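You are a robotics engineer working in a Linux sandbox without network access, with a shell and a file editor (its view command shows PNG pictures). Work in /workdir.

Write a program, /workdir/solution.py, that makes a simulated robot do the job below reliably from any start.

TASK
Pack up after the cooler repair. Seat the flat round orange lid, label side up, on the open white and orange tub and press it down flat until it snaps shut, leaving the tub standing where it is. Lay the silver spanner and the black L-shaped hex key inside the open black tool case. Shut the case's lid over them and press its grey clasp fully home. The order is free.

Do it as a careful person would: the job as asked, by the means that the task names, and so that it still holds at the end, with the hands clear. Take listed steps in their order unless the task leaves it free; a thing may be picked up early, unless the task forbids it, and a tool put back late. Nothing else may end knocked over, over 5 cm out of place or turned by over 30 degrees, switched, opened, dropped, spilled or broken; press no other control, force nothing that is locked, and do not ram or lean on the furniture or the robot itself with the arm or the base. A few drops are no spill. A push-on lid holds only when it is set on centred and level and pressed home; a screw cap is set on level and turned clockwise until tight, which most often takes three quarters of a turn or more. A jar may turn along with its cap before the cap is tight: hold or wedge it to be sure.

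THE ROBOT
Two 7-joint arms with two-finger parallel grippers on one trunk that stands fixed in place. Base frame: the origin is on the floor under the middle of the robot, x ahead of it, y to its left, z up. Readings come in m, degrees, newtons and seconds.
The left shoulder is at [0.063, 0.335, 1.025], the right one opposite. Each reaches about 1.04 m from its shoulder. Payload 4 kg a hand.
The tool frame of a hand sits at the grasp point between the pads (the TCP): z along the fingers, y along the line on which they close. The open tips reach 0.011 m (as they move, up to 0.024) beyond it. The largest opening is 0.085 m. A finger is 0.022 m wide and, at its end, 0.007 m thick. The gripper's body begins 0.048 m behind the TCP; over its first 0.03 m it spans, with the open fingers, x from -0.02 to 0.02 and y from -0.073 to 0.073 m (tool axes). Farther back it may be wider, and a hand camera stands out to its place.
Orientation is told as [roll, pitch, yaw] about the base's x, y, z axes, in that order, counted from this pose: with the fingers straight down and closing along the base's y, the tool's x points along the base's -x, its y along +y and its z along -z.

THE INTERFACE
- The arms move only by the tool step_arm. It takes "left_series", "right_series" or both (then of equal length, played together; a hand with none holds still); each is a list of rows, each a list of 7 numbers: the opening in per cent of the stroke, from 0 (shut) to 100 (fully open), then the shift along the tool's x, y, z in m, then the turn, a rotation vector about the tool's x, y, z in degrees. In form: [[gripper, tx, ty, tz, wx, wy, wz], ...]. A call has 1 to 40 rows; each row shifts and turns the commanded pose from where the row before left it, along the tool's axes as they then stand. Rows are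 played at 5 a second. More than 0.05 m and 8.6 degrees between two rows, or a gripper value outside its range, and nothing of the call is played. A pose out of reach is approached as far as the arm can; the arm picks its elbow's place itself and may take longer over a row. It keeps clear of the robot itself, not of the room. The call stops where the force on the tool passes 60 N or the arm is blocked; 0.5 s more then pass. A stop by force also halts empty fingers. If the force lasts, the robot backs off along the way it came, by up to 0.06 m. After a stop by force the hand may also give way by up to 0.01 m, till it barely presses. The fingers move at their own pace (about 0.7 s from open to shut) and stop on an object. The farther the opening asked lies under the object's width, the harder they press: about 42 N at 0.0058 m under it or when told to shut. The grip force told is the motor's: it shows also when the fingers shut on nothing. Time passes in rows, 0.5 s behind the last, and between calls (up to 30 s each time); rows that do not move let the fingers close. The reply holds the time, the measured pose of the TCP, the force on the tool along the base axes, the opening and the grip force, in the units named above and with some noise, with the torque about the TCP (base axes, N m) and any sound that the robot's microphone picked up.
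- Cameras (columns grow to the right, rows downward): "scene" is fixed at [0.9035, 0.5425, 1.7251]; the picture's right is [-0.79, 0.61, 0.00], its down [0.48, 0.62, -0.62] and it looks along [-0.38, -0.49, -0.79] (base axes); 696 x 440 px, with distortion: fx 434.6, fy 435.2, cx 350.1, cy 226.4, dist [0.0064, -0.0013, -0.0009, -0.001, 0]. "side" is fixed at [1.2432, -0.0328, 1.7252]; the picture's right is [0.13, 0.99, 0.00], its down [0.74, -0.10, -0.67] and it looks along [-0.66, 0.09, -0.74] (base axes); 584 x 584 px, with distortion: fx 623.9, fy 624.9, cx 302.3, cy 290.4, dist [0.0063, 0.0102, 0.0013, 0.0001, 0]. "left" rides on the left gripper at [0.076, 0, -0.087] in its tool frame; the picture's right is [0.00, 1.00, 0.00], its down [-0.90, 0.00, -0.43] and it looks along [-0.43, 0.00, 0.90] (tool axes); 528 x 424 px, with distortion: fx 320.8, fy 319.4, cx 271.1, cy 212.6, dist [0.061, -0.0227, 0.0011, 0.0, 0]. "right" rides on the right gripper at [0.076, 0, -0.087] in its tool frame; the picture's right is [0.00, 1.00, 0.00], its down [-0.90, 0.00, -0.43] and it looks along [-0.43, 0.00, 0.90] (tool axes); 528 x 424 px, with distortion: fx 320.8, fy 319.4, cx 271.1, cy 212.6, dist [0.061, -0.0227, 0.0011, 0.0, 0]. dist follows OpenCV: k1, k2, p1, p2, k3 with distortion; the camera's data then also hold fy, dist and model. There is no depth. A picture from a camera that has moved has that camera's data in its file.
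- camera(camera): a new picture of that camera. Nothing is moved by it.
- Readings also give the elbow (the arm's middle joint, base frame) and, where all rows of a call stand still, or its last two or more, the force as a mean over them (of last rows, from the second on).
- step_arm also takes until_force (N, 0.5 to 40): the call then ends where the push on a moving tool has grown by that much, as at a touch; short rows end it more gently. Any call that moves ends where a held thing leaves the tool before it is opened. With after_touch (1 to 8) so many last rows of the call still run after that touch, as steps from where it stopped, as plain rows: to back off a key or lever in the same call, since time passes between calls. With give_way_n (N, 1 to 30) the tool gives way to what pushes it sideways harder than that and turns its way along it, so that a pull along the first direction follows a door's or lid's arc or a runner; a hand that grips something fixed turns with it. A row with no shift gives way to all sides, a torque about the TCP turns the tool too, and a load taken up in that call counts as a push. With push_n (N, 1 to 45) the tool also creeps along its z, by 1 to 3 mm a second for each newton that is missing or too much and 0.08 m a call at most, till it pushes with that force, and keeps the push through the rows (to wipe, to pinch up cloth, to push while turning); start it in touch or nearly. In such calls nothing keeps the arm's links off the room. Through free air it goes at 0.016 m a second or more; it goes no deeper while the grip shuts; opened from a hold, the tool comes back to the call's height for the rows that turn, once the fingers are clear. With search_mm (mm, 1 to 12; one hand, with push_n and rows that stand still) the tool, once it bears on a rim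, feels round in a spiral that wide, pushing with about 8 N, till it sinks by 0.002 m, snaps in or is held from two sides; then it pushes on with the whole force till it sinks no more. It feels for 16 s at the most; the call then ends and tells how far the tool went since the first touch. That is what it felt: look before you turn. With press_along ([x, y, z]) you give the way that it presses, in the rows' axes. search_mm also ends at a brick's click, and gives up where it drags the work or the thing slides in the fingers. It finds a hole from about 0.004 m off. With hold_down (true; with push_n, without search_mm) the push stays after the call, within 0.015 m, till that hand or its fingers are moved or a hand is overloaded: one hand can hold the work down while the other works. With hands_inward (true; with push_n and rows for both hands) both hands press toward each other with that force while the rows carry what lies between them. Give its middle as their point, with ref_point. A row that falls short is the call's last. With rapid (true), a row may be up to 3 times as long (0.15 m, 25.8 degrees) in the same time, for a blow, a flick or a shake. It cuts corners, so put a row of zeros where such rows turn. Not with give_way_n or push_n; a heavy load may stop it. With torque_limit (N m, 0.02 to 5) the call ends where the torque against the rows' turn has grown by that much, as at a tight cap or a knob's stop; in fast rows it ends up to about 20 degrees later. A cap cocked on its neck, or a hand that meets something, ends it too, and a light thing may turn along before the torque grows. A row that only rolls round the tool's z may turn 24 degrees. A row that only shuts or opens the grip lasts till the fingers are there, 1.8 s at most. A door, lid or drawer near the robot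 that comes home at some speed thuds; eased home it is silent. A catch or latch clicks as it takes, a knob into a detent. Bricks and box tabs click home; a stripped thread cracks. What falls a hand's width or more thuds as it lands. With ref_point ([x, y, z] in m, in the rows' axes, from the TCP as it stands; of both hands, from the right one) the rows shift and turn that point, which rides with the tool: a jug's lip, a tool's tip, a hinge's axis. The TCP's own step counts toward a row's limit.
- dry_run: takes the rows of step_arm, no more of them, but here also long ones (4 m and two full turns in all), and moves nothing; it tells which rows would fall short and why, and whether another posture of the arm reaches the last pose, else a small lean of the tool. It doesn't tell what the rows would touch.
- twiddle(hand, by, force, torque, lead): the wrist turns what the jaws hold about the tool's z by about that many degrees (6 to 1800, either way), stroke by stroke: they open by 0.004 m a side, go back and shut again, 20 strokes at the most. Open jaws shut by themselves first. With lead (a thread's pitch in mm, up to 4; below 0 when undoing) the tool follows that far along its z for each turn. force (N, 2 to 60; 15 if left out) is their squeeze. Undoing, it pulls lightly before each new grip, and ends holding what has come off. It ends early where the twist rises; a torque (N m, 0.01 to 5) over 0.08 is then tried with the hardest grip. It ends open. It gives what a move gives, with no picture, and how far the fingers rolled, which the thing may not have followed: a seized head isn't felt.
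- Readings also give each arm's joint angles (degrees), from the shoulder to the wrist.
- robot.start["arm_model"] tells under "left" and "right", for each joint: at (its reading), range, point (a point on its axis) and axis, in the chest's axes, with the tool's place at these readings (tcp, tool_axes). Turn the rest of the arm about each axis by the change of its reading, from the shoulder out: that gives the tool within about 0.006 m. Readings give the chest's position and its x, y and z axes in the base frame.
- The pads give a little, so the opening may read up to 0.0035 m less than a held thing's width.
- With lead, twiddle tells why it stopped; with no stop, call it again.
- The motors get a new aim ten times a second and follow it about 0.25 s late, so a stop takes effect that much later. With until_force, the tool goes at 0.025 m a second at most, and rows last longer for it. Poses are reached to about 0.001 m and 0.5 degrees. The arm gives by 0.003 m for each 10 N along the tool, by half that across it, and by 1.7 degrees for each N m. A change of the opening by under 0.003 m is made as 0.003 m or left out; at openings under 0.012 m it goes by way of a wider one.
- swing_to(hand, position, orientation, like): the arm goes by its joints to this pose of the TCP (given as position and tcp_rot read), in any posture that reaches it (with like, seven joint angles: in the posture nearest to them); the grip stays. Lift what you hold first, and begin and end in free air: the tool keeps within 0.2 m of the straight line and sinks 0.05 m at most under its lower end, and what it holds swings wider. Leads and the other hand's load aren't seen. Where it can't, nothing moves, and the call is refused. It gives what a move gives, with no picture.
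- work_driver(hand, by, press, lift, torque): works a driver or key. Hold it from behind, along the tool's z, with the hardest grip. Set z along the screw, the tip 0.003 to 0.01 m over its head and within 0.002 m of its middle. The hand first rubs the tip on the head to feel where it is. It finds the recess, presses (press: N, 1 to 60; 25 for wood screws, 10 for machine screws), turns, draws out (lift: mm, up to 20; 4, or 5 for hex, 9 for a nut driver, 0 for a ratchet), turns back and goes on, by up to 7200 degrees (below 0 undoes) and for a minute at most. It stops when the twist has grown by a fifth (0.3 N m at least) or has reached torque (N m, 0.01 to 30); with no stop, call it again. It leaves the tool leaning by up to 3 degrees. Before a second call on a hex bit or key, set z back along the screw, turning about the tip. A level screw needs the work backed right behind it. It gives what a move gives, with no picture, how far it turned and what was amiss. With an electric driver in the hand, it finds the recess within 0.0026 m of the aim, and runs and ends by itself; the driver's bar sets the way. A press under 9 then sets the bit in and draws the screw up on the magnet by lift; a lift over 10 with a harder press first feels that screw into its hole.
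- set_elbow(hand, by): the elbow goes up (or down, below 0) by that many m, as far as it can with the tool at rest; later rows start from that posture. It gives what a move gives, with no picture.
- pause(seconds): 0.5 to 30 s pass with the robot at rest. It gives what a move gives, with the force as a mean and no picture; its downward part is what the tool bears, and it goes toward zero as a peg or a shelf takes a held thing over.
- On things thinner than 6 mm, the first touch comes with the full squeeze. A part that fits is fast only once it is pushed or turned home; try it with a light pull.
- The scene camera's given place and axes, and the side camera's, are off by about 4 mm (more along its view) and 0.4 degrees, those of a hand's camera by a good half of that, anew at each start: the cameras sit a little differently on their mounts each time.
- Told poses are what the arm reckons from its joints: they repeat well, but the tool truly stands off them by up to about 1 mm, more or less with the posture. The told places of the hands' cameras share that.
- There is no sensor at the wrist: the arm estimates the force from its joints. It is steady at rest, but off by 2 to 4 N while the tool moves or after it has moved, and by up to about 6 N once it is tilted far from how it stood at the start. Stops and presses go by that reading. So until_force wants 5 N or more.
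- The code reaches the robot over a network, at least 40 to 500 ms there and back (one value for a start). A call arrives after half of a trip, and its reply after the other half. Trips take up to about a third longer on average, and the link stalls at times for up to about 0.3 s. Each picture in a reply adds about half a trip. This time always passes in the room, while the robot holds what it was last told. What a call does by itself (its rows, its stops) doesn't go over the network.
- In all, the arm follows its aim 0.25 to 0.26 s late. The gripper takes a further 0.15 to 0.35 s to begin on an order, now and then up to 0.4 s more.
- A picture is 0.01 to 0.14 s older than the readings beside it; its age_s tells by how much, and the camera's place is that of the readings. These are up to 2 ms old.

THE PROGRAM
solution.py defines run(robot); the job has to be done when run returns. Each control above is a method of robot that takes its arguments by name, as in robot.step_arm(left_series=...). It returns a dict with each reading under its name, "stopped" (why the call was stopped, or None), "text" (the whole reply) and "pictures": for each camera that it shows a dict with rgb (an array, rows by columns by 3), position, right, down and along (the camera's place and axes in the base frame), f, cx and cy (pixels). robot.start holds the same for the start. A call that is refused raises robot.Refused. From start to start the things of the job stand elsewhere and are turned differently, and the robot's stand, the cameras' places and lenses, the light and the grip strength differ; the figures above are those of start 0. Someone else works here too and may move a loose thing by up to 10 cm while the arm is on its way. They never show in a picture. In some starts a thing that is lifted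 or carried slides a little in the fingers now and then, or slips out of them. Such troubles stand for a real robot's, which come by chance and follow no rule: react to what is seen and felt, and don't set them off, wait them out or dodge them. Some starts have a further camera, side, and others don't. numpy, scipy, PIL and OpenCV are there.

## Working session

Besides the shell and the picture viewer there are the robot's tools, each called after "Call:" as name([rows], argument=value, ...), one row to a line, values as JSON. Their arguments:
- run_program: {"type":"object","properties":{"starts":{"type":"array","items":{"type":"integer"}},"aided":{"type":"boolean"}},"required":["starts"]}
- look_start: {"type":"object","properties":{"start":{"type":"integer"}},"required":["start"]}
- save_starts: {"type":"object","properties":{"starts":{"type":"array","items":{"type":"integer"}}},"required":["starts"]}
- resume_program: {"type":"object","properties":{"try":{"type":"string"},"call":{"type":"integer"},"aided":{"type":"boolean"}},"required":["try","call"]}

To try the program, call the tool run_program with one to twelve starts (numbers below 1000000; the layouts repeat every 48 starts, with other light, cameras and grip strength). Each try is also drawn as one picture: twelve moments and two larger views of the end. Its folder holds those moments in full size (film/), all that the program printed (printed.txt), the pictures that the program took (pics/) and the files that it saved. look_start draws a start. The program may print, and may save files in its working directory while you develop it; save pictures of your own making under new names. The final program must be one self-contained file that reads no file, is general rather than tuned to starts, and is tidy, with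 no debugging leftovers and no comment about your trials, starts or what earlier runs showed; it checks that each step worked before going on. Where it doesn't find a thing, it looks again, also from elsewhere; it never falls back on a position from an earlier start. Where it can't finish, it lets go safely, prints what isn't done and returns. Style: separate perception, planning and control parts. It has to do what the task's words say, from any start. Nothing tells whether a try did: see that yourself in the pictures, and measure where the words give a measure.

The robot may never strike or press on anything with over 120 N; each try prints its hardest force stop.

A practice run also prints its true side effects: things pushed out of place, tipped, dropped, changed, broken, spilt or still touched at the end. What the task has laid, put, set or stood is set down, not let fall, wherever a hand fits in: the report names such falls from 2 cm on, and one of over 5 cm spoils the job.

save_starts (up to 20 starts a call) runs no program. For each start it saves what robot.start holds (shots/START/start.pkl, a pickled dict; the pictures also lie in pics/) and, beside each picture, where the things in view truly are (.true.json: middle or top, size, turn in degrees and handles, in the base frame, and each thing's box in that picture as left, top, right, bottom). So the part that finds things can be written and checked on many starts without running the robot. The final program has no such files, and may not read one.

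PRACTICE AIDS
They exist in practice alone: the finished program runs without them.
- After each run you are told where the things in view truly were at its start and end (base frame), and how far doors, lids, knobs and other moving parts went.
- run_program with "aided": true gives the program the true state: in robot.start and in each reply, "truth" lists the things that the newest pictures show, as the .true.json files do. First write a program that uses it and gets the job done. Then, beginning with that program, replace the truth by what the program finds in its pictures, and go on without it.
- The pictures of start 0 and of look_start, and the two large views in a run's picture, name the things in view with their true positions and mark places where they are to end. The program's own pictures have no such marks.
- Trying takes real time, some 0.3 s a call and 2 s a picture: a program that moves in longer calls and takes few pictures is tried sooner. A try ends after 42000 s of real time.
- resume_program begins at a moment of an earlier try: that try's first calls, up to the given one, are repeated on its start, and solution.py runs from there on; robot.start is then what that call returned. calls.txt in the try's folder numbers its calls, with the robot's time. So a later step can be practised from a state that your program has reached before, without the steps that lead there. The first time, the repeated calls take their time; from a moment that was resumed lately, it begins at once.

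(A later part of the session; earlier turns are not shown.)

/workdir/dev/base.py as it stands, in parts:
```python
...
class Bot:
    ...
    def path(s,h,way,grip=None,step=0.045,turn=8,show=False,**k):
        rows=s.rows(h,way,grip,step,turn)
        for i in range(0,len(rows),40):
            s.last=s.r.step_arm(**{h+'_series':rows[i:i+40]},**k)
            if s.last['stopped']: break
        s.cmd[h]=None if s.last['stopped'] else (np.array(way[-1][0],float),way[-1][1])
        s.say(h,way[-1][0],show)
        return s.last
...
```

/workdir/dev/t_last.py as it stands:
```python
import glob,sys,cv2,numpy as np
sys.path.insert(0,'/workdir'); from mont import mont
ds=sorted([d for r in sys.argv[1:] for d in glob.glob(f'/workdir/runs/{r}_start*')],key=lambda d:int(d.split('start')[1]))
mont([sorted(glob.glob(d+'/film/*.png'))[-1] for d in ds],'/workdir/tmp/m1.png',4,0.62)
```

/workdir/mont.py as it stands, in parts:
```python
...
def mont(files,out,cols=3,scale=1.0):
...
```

Call:
run_program(starts=[204,205,206,207,208,209,210,211,212,213,214,215])

```text
start 204: the program ran to its end; ended at 535 s after 263 calls; force stops 0; side effects: none; picture: runs/063_start204/film.png
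truly, at the start (base frame, m): hand cleaner tub middle [0.805, 0.082, 0.925], turned 122.0 degrees; spanner middle [0.629, -0.462, 0.883], turned -63.0 degrees; tool case top [0.548, 0.009, 0.884], turned 89.0 degrees; hex key middle [0.544, -0.173, 0.882], turned -94.0 degrees; tool case lid middle [0.547, -0.098, 1.01], turned to 92.1 degrees (shut 0.0, open 105.0); tool case clasp middle [0.549, 0.127, 0.889], turned to 75.0 degrees (shut 0.0, open 75.0); lid middle [0.52, 0.22, 0.885], turned -90.0 degrees; tool case middle [0.566, 0.012, 0.893], turned 89.0 degrees
truly, at the end (base frame, m): hand cleaner tub middle [0.808, 0.08, 0.925], turned 122.0 degrees; spanner middle [0.564, 0.025, 0.887], turned 27.0 degrees; tool case top [0.551, 0.007, 0.884], turned 89.0 degrees; hex key middle [0.587, 0.012, 0.887], turned 130.0 degrees; tool case lid middle [0.551, 0.008, 0.91], turned to -0.0 degrees (shut 0.0, open 105.0); tool case clasp middle [0.552, 0.117, 0.905], turned to 0.0 degrees (shut 0.0, open 75.0)
truly, parts that move: tool case lid turns from 0 (shut) to 105 (open) degrees: 92.1 at the start, -0 to 92.2 on the way, -0 at the end; tool case clasp turns from 0 (shut) to 75 (open) degrees: 75 at the start, -0 to 75 on the way, 0 at the end; cooler latch turns from 0 (shut) to 90 (open) degrees: -0 at the start, -0 to -0 on the way, -0 at the end; cooler lid turns from 0 (shut) to 100 (open) degrees: -0 at the start, -0 to -0 on the way, -0 at the end; plain end carrying handle turns from 0 (shut) to 168 (open) degrees: -0 at the start, -0 to -0 on the way, -0 at the end
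setback: the hex key is not seen
done

start 205: the program ran to its end; ended at 549 s after 245 calls; force stops 0; side effects: none; picture: runs/063_start205/film.png
truly, at the start (base frame, m): hand cleaner tub middle [0.623, 0.481, 0.925], turned 85.0 degrees; spanner middle [0.611, -0.356, 0.883], turned -115.0 degrees; tool case top [0.692, 0.004, 0.884], turned 121.0 degrees; hex key middle [0.559, -0.221, 0.882], turned 16.0 degrees; tool case lid middle [0.747, -0.087, 1.01], turned to 92.1 degrees (shut 0.0, open 105.0); tool case clasp middle [0.631, 0.105, 0.889], turned to 75.0 degrees (shut 0.0, open 75.0)
truly, at the end (base frame, m): hand cleaner tub middle [0.623, 0.481, 0.925], turned 85.0 degrees; spanner middle [0.669, 0.023, 0.887], turned -130.0 degrees; tool case top [0.698, 0.004, 0.884], turned 120.0 degrees; tool case lid middle [0.697, 0.004, 0.91], turned to -0.0 degrees (shut 0.0, open 105.0); tool case clasp middle [0.642, 0.099, 0.905], turned to 0.0 degrees (shut 0.0, open 75.0); lid middle [0.623, 0.481, 0.968], turned -52.0 degrees
truly, parts that move: tool case lid turns from 0 (shut) to 105 (open) degrees: 92.1 at the start, -0 to 92.3 on the way, -0 at the end; tool case clasp turns from 0 (shut) to 75 (open) degrees: 75 at the start, -0 to 75 on the way, 0 at the end; cooler latch turns from 0 (shut) to 90 (open) degrees: -0 at the start, -0 to -0 on the way, -0 at the end; cooler lid turns from 0 (shut) to 100 (open) degrees: -0 at the start, -0 to -0 on the way, -0 at the end; plain end carrying handle turns from 0 (shut) to 168 (open) degrees: -0 at the start, -0 to -0 on the way, -0 at the end
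setback: the left arm was stopped: stopped in row 7 (left hand): the held thing left the tool; the commanded pose is now the measured one
done

start 206: the program ran to its end; ended at 426 s after 255 calls; force stops 0; side effects: none; picture: runs/063_start206/film.png
truly, at the start (base frame, m): hand cleaner tub middle [0.713, 0.205, 0.925], turned -18.0 degrees; spanner middle [0.655, -0.478, 0.883], turned 143.0 degrees; tool case top [0.618, -0.071, 0.884], turned -66.0 degrees; hex key middle [0.441, -0.318, 0.882], turned 36.0 degrees; tool case lid middle [0.575, 0.026, 1.01], turned to 92.1 degrees (shut 0.0, open 105.0); tool case clasp middle [0.665, -0.179, 0.889], turned to 75.0 degrees (shut 0.0, open 75.0); lid middle [0.47, 0.22, 0.885], turned -90.0 degrees
truly, at the end (base frame, m): hand cleaner tub middle [0.713, 0.205, 0.925], turned -18.0 degrees; spanner middle [0.591, -0.081, 0.887], turned 159.0 degrees; tool case top [0.62, -0.069, 0.884], turned -67.0 degrees; hex key middle [0.639, -0.027, 0.886], turned -17.0 degrees; tool case lid middle [0.62, -0.07, 0.91], turned to -0.0 degrees (shut 0.0, open 105.0); tool case clasp middle [0.664, -0.17, 0.905], turned to 0.0 degrees (shut 0.0, open 75.0)
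truly, parts that move: tool case lid turns from 0 (shut) to 105 (open) degrees: 92.1 at the start, -0 to 105 on the way, -0 at the end; tool case clasp turns from 0 (shut) to 75 (open) degrees: 75 at the start, -0 to 75 on the way, 0 at the end; cooler latch turns from 0 (shut) to 90 (open) degrees: -0 at the start, -0 to -0 on the way, -0 at the end; cooler lid turns from 0 (shut) to 100 (open) degrees: -0 at the start, -0 to -0 on the way, -0 at the end; plain end carrying handle turns from 0 (shut) to 168 (open) degrees: -0 at the start, -0 to -0 on the way, -0 at the end
setback: the hex key is not in the fingers
done

start 207: the program ran to its end; ended at 517 s after 288 calls; force stops 0; side effects: none; picture: runs/063_start207/film.png
truly, at the start (base frame, m): hand cleaner tub middle [0.614, 0.464, 0.925], turned 150.0 degrees; spanner middle [0.748, -0.229, 0.883], turned 10.0 degrees; tool case top [0.793, 0.106, 0.884], turned -36.0 degrees; hex key middle [0.516, -0.485, 0.882], turned -38.0 degrees; tool case lid middle [0.707, 0.168, 1.01], turned to 92.1 degrees (shut 0.0, open 105.0); tool case clasp middle [0.888, 0.037, 0.889], turned to 75.0 degrees (shut 0.0, open 75.0)
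truly, at the end (base frame, m): hand cleaner tub middle [0.615, 0.465, 0.925], turned 150.0 degrees; spanner middle [0.795, 0.076, 0.887], turned 20.0 degrees; tool case top [0.797, 0.108, 0.884], turned -37.0 degrees; hex key middle [0.754, 0.125, 0.886], turned 35.0 degrees; tool case lid middle [0.797, 0.108, 0.91], turned to -0.0 degrees (shut 0.0, open 105.0); tool case clasp middle [0.884, 0.042, 0.905], turned to 0.0 degrees (shut 0.0, open 75.0); lid middle [0.615, 0.465, 0.968], turned -78.0 degrees
truly, parts that move: tool case lid turns from 0 (shut) to 105 (open) degrees: 92.1 at the start, -0 to 105 on the way, -0 at the end; tool case clasp turns from 0 (shut) to 75 (open) degrees: 75 at the start, -0 to 75 on the way, 0 at the end; cooler latch turns from 0 (shut) to 90 (open) degrees: -0 at the start, -0 to -0 on the way, -0 at the end; plain end carrying handle turns from 0 (shut) to 168 (open) degrees: -0 at the start, -0 to -0 on the way, -0 at the end; cooler lid turns from 0 (shut) to 100 (open) degrees: -0 at the start, -0 to -0 on the way, -0 at the end
setback: the right arm was stopped: stopped in row 7 (right hand): the held thing left the tool; the commanded pose is now the measured one
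setback: the right arm was stopped: stopped in row 9 (right hand): the held thing left the tool; the commanded pose is now the measured one
done

start 208: the program ran to its end; ended at 441 s after 258 calls; force stops 0; side effects: none; picture: runs/063_start208/film.png
truly, at the start (base frame, m): hand cleaner tub middle [0.624, 0.395, 0.925], turned -70.0 degrees; spanner middle [0.657, -0.427, 0.883], turned 65.0 degrees; tool case top [0.783, 0.048, 0.884], turned -91.0 degrees; hex key middle [0.694, -0.242, 0.882], turned 10.0 degrees; tool case lid middle [0.785, 0.154, 1.01], turned to 92.1 degrees (shut 0.0, open 105.0); tool case clasp middle [0.78, -0.07, 0.889], turned to 75.0 degrees (shut 0.0, open 75.0)
truly, at the end (base frame, m): hand cleaner tub middle [0.624, 0.395, 0.925], turned -70.0 degrees; spanner middle [0.769, 0.041, 0.887], turned 35.0 degrees; tool case top [0.78, 0.041, 0.884], turned -91.0 degrees; hex key middle [0.805, 0.007, 0.886], turned 2.0 degrees; tool case lid middle [0.78, 0.04, 0.91], turned to -0.0 degrees (shut 0.0, open 105.0); tool case clasp middle [0.778, -0.069, 0.905], turned to 0.0 degrees (shut 0.0, open 75.0); lid middle [0.624, 0.395, 0.968], turned -79.0 degrees
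truly, parts that move: tool case lid turns from 0 (shut) to 105 (open) degrees: 92.1 at the start, -0 to 105 on the way, -0 at the end; tool case clasp turns from 0 (shut) to 75 (open) degrees: 75 at the start, -0 to 75 on the way, 0 at the end; cooler latch turns from 0 (shut) to 90 (open) degrees: -0 at the start, -0 to -0 on the way, -0 at the end; cooler lid turns from 0 (shut) to 100 (open) degrees: -0 at the start, -0 to -0 on the way, -0 at the end; plain end carrying handle turns from 0 (shut) to 168 (open) degrees: -0 at the start, -0 to -0 on the way, -0 at the end
setback: the hex key is not in the fingers
done

start 209: the program ran to its end; ended at 450 s after 267 calls; force stops 0; side effects: none; picture: runs/063_start209/film.png
truly, at the start (base frame, m): hand cleaner tub middle [0.5, 0.482, 0.925], turned 17.0 degrees; spanner middle [0.717, -0.372, 0.883], turned -147.0 degrees; tool case top [0.539, 0.077, 0.884], turned 14.0 degrees; hex key middle [0.467, -0.416, 0.882], turned 73.0 degrees; tool case lid middle [0.436, 0.052, 1.01], turned to 92.1 degrees (shut 0.0, open 105.0); tool case clasp middle [0.653, 0.105, 0.889], turned to 75.0 degrees (shut 0.0, open 75.0); lid middle [0.52, 0.32, 0.885], turned -90.0 degrees; tool case middle [0.546, 0.06, 0.893], turned 14.0 degrees
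truly, at the end (base frame, m): hand cleaner tub middle [0.501, 0.484, 0.925], turned 17.0 degrees; spanner middle [0.55, 0.059, 0.887], turned -114.0 degrees; tool case top [0.544, 0.075, 0.884], turned 16.0 degrees; hex key middle [0.599, 0.044, 0.886], turned 62.0 degrees; tool case lid middle [0.545, 0.075, 0.91], turned to -0.0 degrees (shut 0.0, open 105.0); tool case clasp middle [0.65, 0.106, 0.905], turned to 0.0 degrees (shut 0.0, open 75.0); lid middle [0.501, 0.484, 0.968], turned -55.0 degrees
truly, parts that move: tool case lid turns from 0 (shut) to 105 (open) degrees: 92.1 at the start, -0 to 105 on the way, -0 at the end; tool case clasp turns from 0 (shut) to 75 (open) degrees: 75 at the start, -0 to 75 on the way, 0 at the end; cooler latch turns from 0 (shut) to 90 (open) degrees: -0 at the start, -0 to -0 on the way, -0 at the end; cooler lid turns from 0 (shut) to 100 (open) degrees: -0 at the start, -0 to -0 on the way, -0 at the end; plain end carrying handle turns from 0 (shut) to 168 (open) degrees: -0 at the start, -0 to -0 on the way, -0 at the end
setback: the right arm was stopped: stopped in row 10 (right hand): the held thing left the tool; the commanded pose is now the measured one
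setback: the right arm was stopped: stopped in row 9 (right hand): the held thing left the tool; the commanded pose is now the measured one
setback: the hex key does not lie flat in the case
done

start 210: the program ran to its end; ended at 353 s after 203 calls; force stops 0; side effects: none; picture: runs/063_start210/film.png
truly, at the start (base frame, m): hand cleaner tub middle [0.617, 0.458, 0.925], turned 171.0 degrees; spanner middle [0.746, -0.582, 0.883], turned -144.0 degrees; tool case top [0.665, -0.162, 0.884], turned -169.0 degrees; hex key middle [0.54, -0.596, 0.882], turned 123.0 degrees; tool case lid middle [0.769, -0.141, 1.01], turned to 92.1 degrees (shut 0.0, open 105.0); tool case clasp middle [0.55, -0.185, 0.889], turned to 75.0 degrees (shut 0.0, open 75.0); lid middle [0.52, 0.22, 0.885], turned -90.0 degrees
truly, at the end (base frame, m): hand cleaner tub middle [0.617, 0.458, 0.925], turned 171.0 degrees; spanner middle [0.675, -0.184, 0.887], turned -115.0 degrees; tool case top [0.67, -0.165, 0.884], turned -169.0 degrees; hex key middle [0.622, -0.141, 0.886], turned 77.0 degrees; tool case lid middle [0.67, -0.165, 0.91], turned to -0.0 degrees (shut 0.0, open 105.0); tool case clasp middle [0.562, -0.185, 0.905], turned to 0.0 degrees (shut 0.0, open 75.0); lid middle [0.617, 0.458, 0.968], turned -77.0 degrees
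truly, parts that move: tool case lid turns from 0 (shut) to 105 (open) degrees: 92.1 at the start, -0 to 96.6 on the way, -0 at the end; tool case clasp turns from 0 (shut) to 75 (open) degrees: 75 at the start, -0 to 75 on the way, 0 at the end; cooler latch turns from 0 (shut) to 90 (open) degrees: -0 at the start, -0 to -0 on the way, -0 at the end; cooler lid turns from 0 (shut) to 100 (open) degrees: -0 at the start, -0 to -0 on the way, -0 at the end; plain end carrying handle turns from 0 (shut) to 168 (open) degrees: -0 at the start, -0 to -0 on the way, -0 at the end
done

start 211: the program ran to its end; ended at 477 s after 246 calls; force stops 0; side effects: none; picture: runs/063_start211/film.png
truly, at the start (base frame, m): hand cleaner tub middle [0.723, 0.349, 0.925], turned -86.0 degrees; spanner middle [0.664, -0.383, 0.883], turned 29.0 degrees; tool case top [0.555, 0.047, 0.884], turned 141.0 degrees; hex key middle [0.783, -0.32, 0.882], turned 86.0 degrees; tool case lid middle [0.638, -0.02, 1.01], turned to 92.1 degrees (shut 0.0, open 105.0); tool case clasp middle [0.463, 0.121, 0.889], turned to 75.0 degrees (shut 0.0, open 75.0); tool case middle [0.564, 0.063, 0.893], turned 141.0 degrees
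truly, at the end (base frame, m): hand cleaner tub middle [0.724, 0.349, 0.925], turned -87.0 degrees; spanner middle [0.575, 0.061, 0.887], turned 17.0 degrees; tool case top [0.563, 0.049, 0.884], turned 142.0 degrees; hex key middle [0.573, 0.003, 0.886], turned -165.0 degrees; tool case lid middle [0.562, 0.05, 0.91], turned to -0.0 degrees (shut 0.0, open 105.0); tool case clasp middle [0.476, 0.117, 0.905], turned to 0.0 degrees (shut 0.0, open 75.0)
truly, parts that move: tool case lid turns from 0 (shut) to 105 (open) degrees: 92.1 at the start, -0 to 105 on the way, -0 at the end; tool case clasp turns from 0 (shut) to 75 (open) degrees: 75 at the start, -0 to 75 on the way, 0 at the end; cooler latch turns from 0 (shut) to 90 (open) degrees: -0 at the start, -0 to -0 on the way, -0 at the end; cooler lid turns from 0 (shut) to 100 (open) degrees: -0 at the start, -0 to -0 on the way, -0 at the end; plain end carrying handle turns from 0 (shut) to 168 (open) degrees: -0 at the start, -0 to -0 on the way, -0 at the end
setback: the spanner is not in the fingers
done

start 212: the program ran to its end; ended at 403 s after 205 calls; force stops 0; side effects: none; picture: runs/063_start212/film.png
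truly, at the start (base frame, m): hand cleaner tub middle [0.553, 0.412, 0.925], turned -2.0 degrees; spanner middle [0.65, -0.335, 0.883], turned -107.0 degrees; tool case top [0.562, -0.04, 0.884], turned -20.0 degrees; hex key middle [0.568, -0.586, 0.882], turned 150.0 degrees; tool case lid middle [0.44, 0.003, 1.006], turned to 105.0 degrees (shut 0.0, open 105.0); tool case clasp middle [0.673, -0.08, 0.889], turned to 75.0 degrees (shut 0.0, open 75.0); lid middle [0.52, 0.22, 0.885], turned -90.0 degrees; tool case middle [0.559, -0.058, 0.893], turned -20.0 degrees
truly, at the end (base frame, m): hand cleaner tub middle [0.553, 0.412, 0.925], turned -2.0 degrees; spanner middle [0.605, -0.055, 0.887], turned -107.0 degrees; tool case top [0.562, -0.039, 0.884], turned -20.0 degrees; hex key middle [0.543, -0.004, 0.886], turned 75.0 degrees; tool case lid middle [0.563, -0.039, 0.91], turned to -0.0 degrees (shut 0.0, open 105.0); tool case clasp middle [0.665, -0.077, 0.905], turned to 0.0 degrees (shut 0.0, open 75.0); lid middle [0.553, 0.412, 0.968], turned -79.0 degrees
truly, parts that move: tool case lid turns from 0 (shut) to 105 (open) degrees: 105 at the start, -0 to 105 on the way, -0 at the end; tool case clasp turns from 0 (shut) to 75 (open) degrees: 75 at the start, -0 to 75 on the way, 0 at the end; cooler latch turns from 0 (shut) to 90 (open) degrees: -0 at the start, -0 to -0 on the way, -0 at the end; plain end carrying handle turns from 0 (shut) to 168 (open) degrees: -0 at the start, -0 to -0 on the way, -0 at the end; cooler lid turns from 0 (shut) to 100 (open) degrees: -0 at the start, -0 to -0 on the way, -0 at the end
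done

start 213: the program ran to its end; ended at 429 s after 230 calls; force stops 0; side effects: none; picture: runs/063_start213/film.png
truly, at the start (base frame, m): hand cleaner tub middle [0.654, 0.454, 0.925], turned 34.0 degrees; spanner middle [0.777, -0.394, 0.883], turned -97.0 degrees; tool case top [0.612, -0.136, 0.884], turned -178.0 degrees; hex key middle [0.548, -0.546, 0.882], turned -158.0 degrees; tool case lid middle [0.718, -0.132, 1.01], turned to 92.1 degrees (shut 0.0, open 105.0); tool case clasp middle [0.494, -0.141, 0.889], turned to 75.0 degrees (shut 0.0, open 75.0); lid middle [0.57, 0.22, 0.885], turned -90.0 degrees
truly, at the end (base frame, m): hand cleaner tub middle [0.654, 0.454, 0.925], turned 34.0 degrees; spanner middle [0.603, -0.149, 0.887], turned -114.0 degrees; tool case top [0.616, -0.132, 0.884], turned -179.0 degrees; hex key middle [0.664, -0.161, 0.886], turned -112.0 degrees; tool case lid middle [0.616, -0.132, 0.91], turned to -0.0 degrees (shut 0.0, open 105.0); tool case clasp middle [0.506, -0.135, 0.905], turned to 0.0 degrees (shut 0.0, open 75.0); lid middle [0.654, 0.454, 0.968], turned -77.0 degrees
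truly, parts that move: tool case lid turns from 0 (shut) to 105 (open) degrees: 92.1 at the start, -0 to 105 on the way, -0 at the end; tool case clasp turns from 0 (shut) to 75 (open) degrees: 75 at the start, -0 to 75 on the way, 0 at the end; cooler latch turns from 0 (shut) to 90 (open) degrees: -0 at the start, -0 to -0 on the way, -0 at the end; cooler lid turns from 0 (shut) to 100 (open) degrees: -0 at the start, -0 to -0 on the way, -0 at the end; plain end carrying handle turns from 0 (shut) to 168 (open) degrees: -0 at the start, -0 to -0 on the way, -0 at the end
done

start 214: the program ran to its end; ended at 471 s after 216 calls; force stops 0; side effects: none; picture: runs/063_start214/film.png
truly, at the start (base frame, m): hand cleaner tub middle [0.654, 0.367, 0.925], turned 105.0 degrees; spanner middle [0.645, -0.507, 0.883], turned -168.0 degrees; tool case top [0.657, -0.082, 0.884], turned 70.0 degrees; hex key middle [0.661, -0.281, 0.882], turned -155.0 degrees; tool case lid middle [0.621, -0.182, 1.01], turned to 92.1 degrees (shut 0.0, open 105.0); tool case clasp middle [0.696, 0.029, 0.889], turned to 75.0 degrees (shut 0.0, open 75.0); lid middle [0.52, 0.22, 0.885], turned -90.0 degrees
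truly, at the end (base frame, m): hand cleaner tub middle [0.654, 0.367, 0.925], turned 105.0 degrees; spanner middle [0.648, -0.069, 0.887], turned -164.0 degrees; tool case top [0.657, -0.086, 0.884], turned 73.0 degrees; hex key middle [0.698, -0.105, 0.886], turned -166.0 degrees; tool case lid middle [0.657, -0.085, 0.91], turned to -0.0 degrees (shut 0.0, open 105.0); tool case clasp middle [0.689, 0.02, 0.905], turned to 0.0 degrees (shut 0.0, open 75.0); lid middle [0.654, 0.367, 0.968], turned -89.0 degrees
truly, parts that move: tool case lid turns from 0 (shut) to 105 (open) degrees: 92.1 at the start, -0 to 105 on the way, -0 at the end; tool case clasp turns from 0 (shut) to 75 (open) degrees: 75 at the start, -0 to 75 on the way, 0 at the end; cooler latch turns from 0 (shut) to 90 (open) degrees: -0 at the start, -0 to -0 on the way, -0 at the end; cooler lid turns from 0 (shut) to 100 (open) degrees: -0 at the start, -0 to -0 on the way, -0 at the end; plain end carrying handle turns from 0 (shut) to 168 (open) degrees: -0 at the start, -0 to -0 on the way, -0 at the end
done

start 215: the program ran to its end; ended at 424 s after 247 calls; force stops 0; side effects: none; picture: runs/063_start215/film.png
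truly, at the start (base frame, m): hand cleaner tub middle [0.54, 0.471, 0.925], turned 138.0 degrees; spanner middle [0.567, -0.427, 0.883], turned 47.0 degrees; tool case top [0.668, 0.059, 0.884], turned -123.0 degrees; hex key middle [0.704, -0.299, 0.882], turned -23.0 degrees; tool case lid middle [0.726, 0.148, 1.01], turned to 92.1 degrees (shut 0.0, open 105.0); tool case clasp middle [0.603, -0.039, 0.889], turned to 75.0 degrees (shut 0.0, open 75.0); lid middle [0.47, 0.32, 0.885], turned -90.0 degrees
truly, at the end (base frame, m): hand cleaner tub middle [0.54, 0.471, 0.925], turned 138.0 degrees; spanner middle [0.656, 0.036, 0.887], turned -28.0 degrees; tool case top [0.675, 0.061, 0.884], turned -124.0 degrees; hex key middle [0.66, 0.107, 0.886], turned -22.0 degrees; tool case lid middle [0.675, 0.061, 0.91], turned to -0.0 degrees (shut 0.0, open 105.0); tool case clasp middle [0.614, -0.03, 0.905], turned to 0.0 degrees (shut 0.0, open 75.0); lid middle [0.54, 0.471, 0.968], turned -81.0 degrees
truly, parts that move: tool case lid turns from 0 (shut) to 105 (open) degrees: 92.1 at the start, -0 to 105 on the way, -0 at the end; tool case clasp turns from 0 (shut) to 75 (open) degrees: 75 at the start, -0 to 75 on the way, 0 at the end; cooler latch turns from 0 (shut) to 90 (open) degrees: -0 at the start, -0 to -0 on the way, -0 at the end; cooler lid turns from 0 (shut) to 100 (open) degrees: -0 at the start, -0 to -0 on the way, -0 at the end; plain end carrying handle turns from 0 (shut) to 168 (open) degrees: -0 at the start, -0 to -0 on the way, -0 at the end
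setback: the right arm was stopped: stopped in row 7 (right hand): the held thing left the tool; the commanded pose is now the measured one
done
```

```bash
cd /workdir && cat > dev/t_inside.py <<'E'
import glob,sys,os
sys.path.insert(0,'/workdir'); from mont import mont
ds=sorted([d for r in sys.argv[1:] for d in glob.glob(f'/workdir/runs/{r}_start*')],key=lambda d:int(d.split('start')[1]))
out=[]
for d in ds:
    fs=sorted(glob.glob(d+'/pics/*.png'),key=lambda f:int(os.path.basename(f).split('_')[0]))
    i=max(k for k,f in enumerate(fs) if f.endswith(('scene.png','side.png')))
    out.append(fs[i+1])
mont(out,'/workdir/tmp/m2.png',6,0.5)
E
python3 dev/t_inside.py 062 063; python3 dev/t_last.py 063
```

```text
(no output)
```

View /workdir/tmp/m2.png

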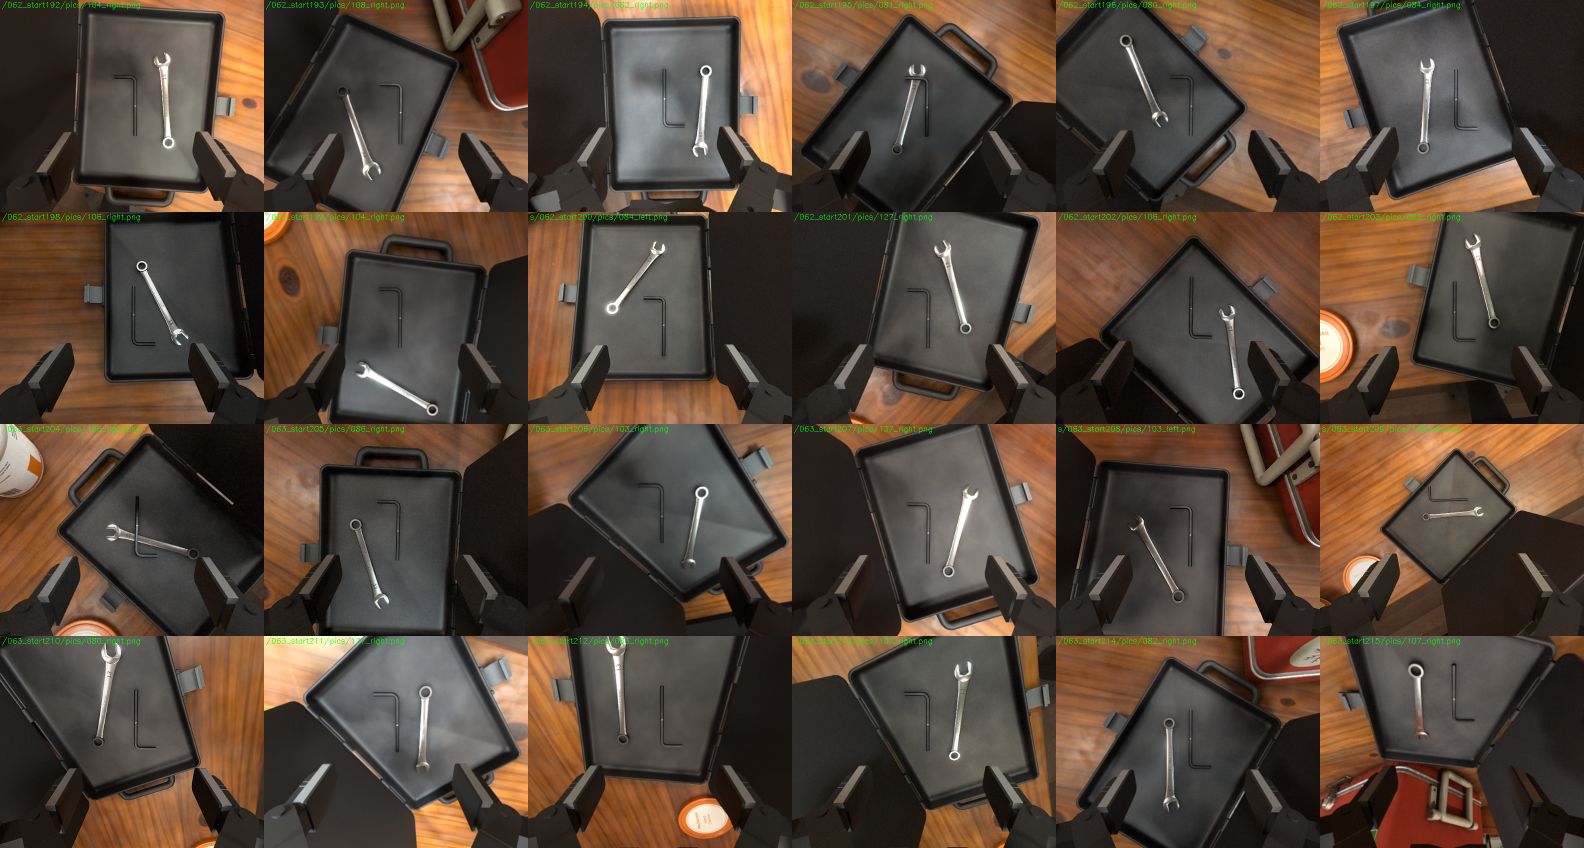

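View /workdir/tmp/m1.png

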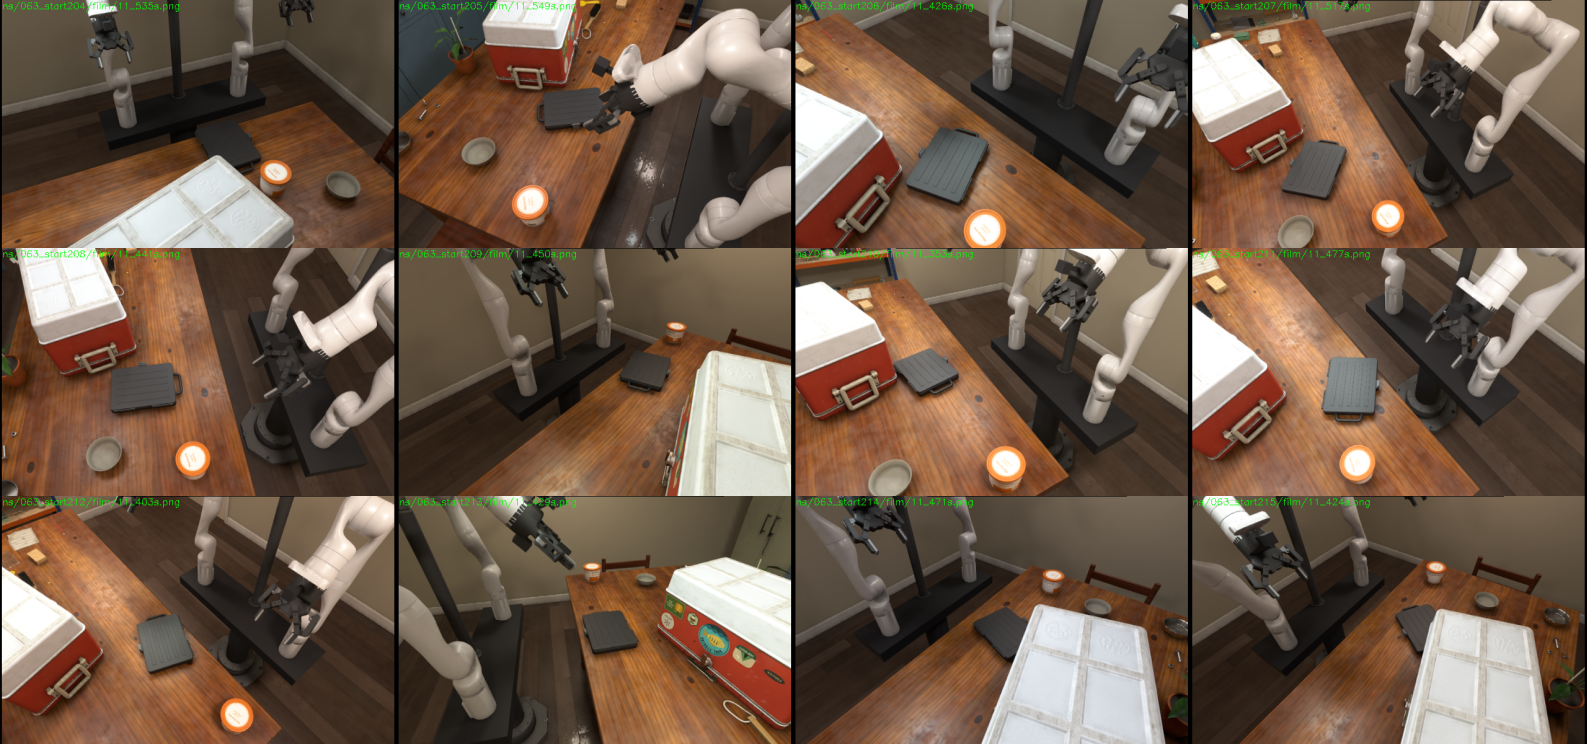

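```bash
cd /workdir && cat src/p*.py | cmp - solution.py && cmp solution.py runs/063_start215/solution.py && echo same; ls runs | tail -3
```

```text
same
063_start213
063_start214
063_start215
```

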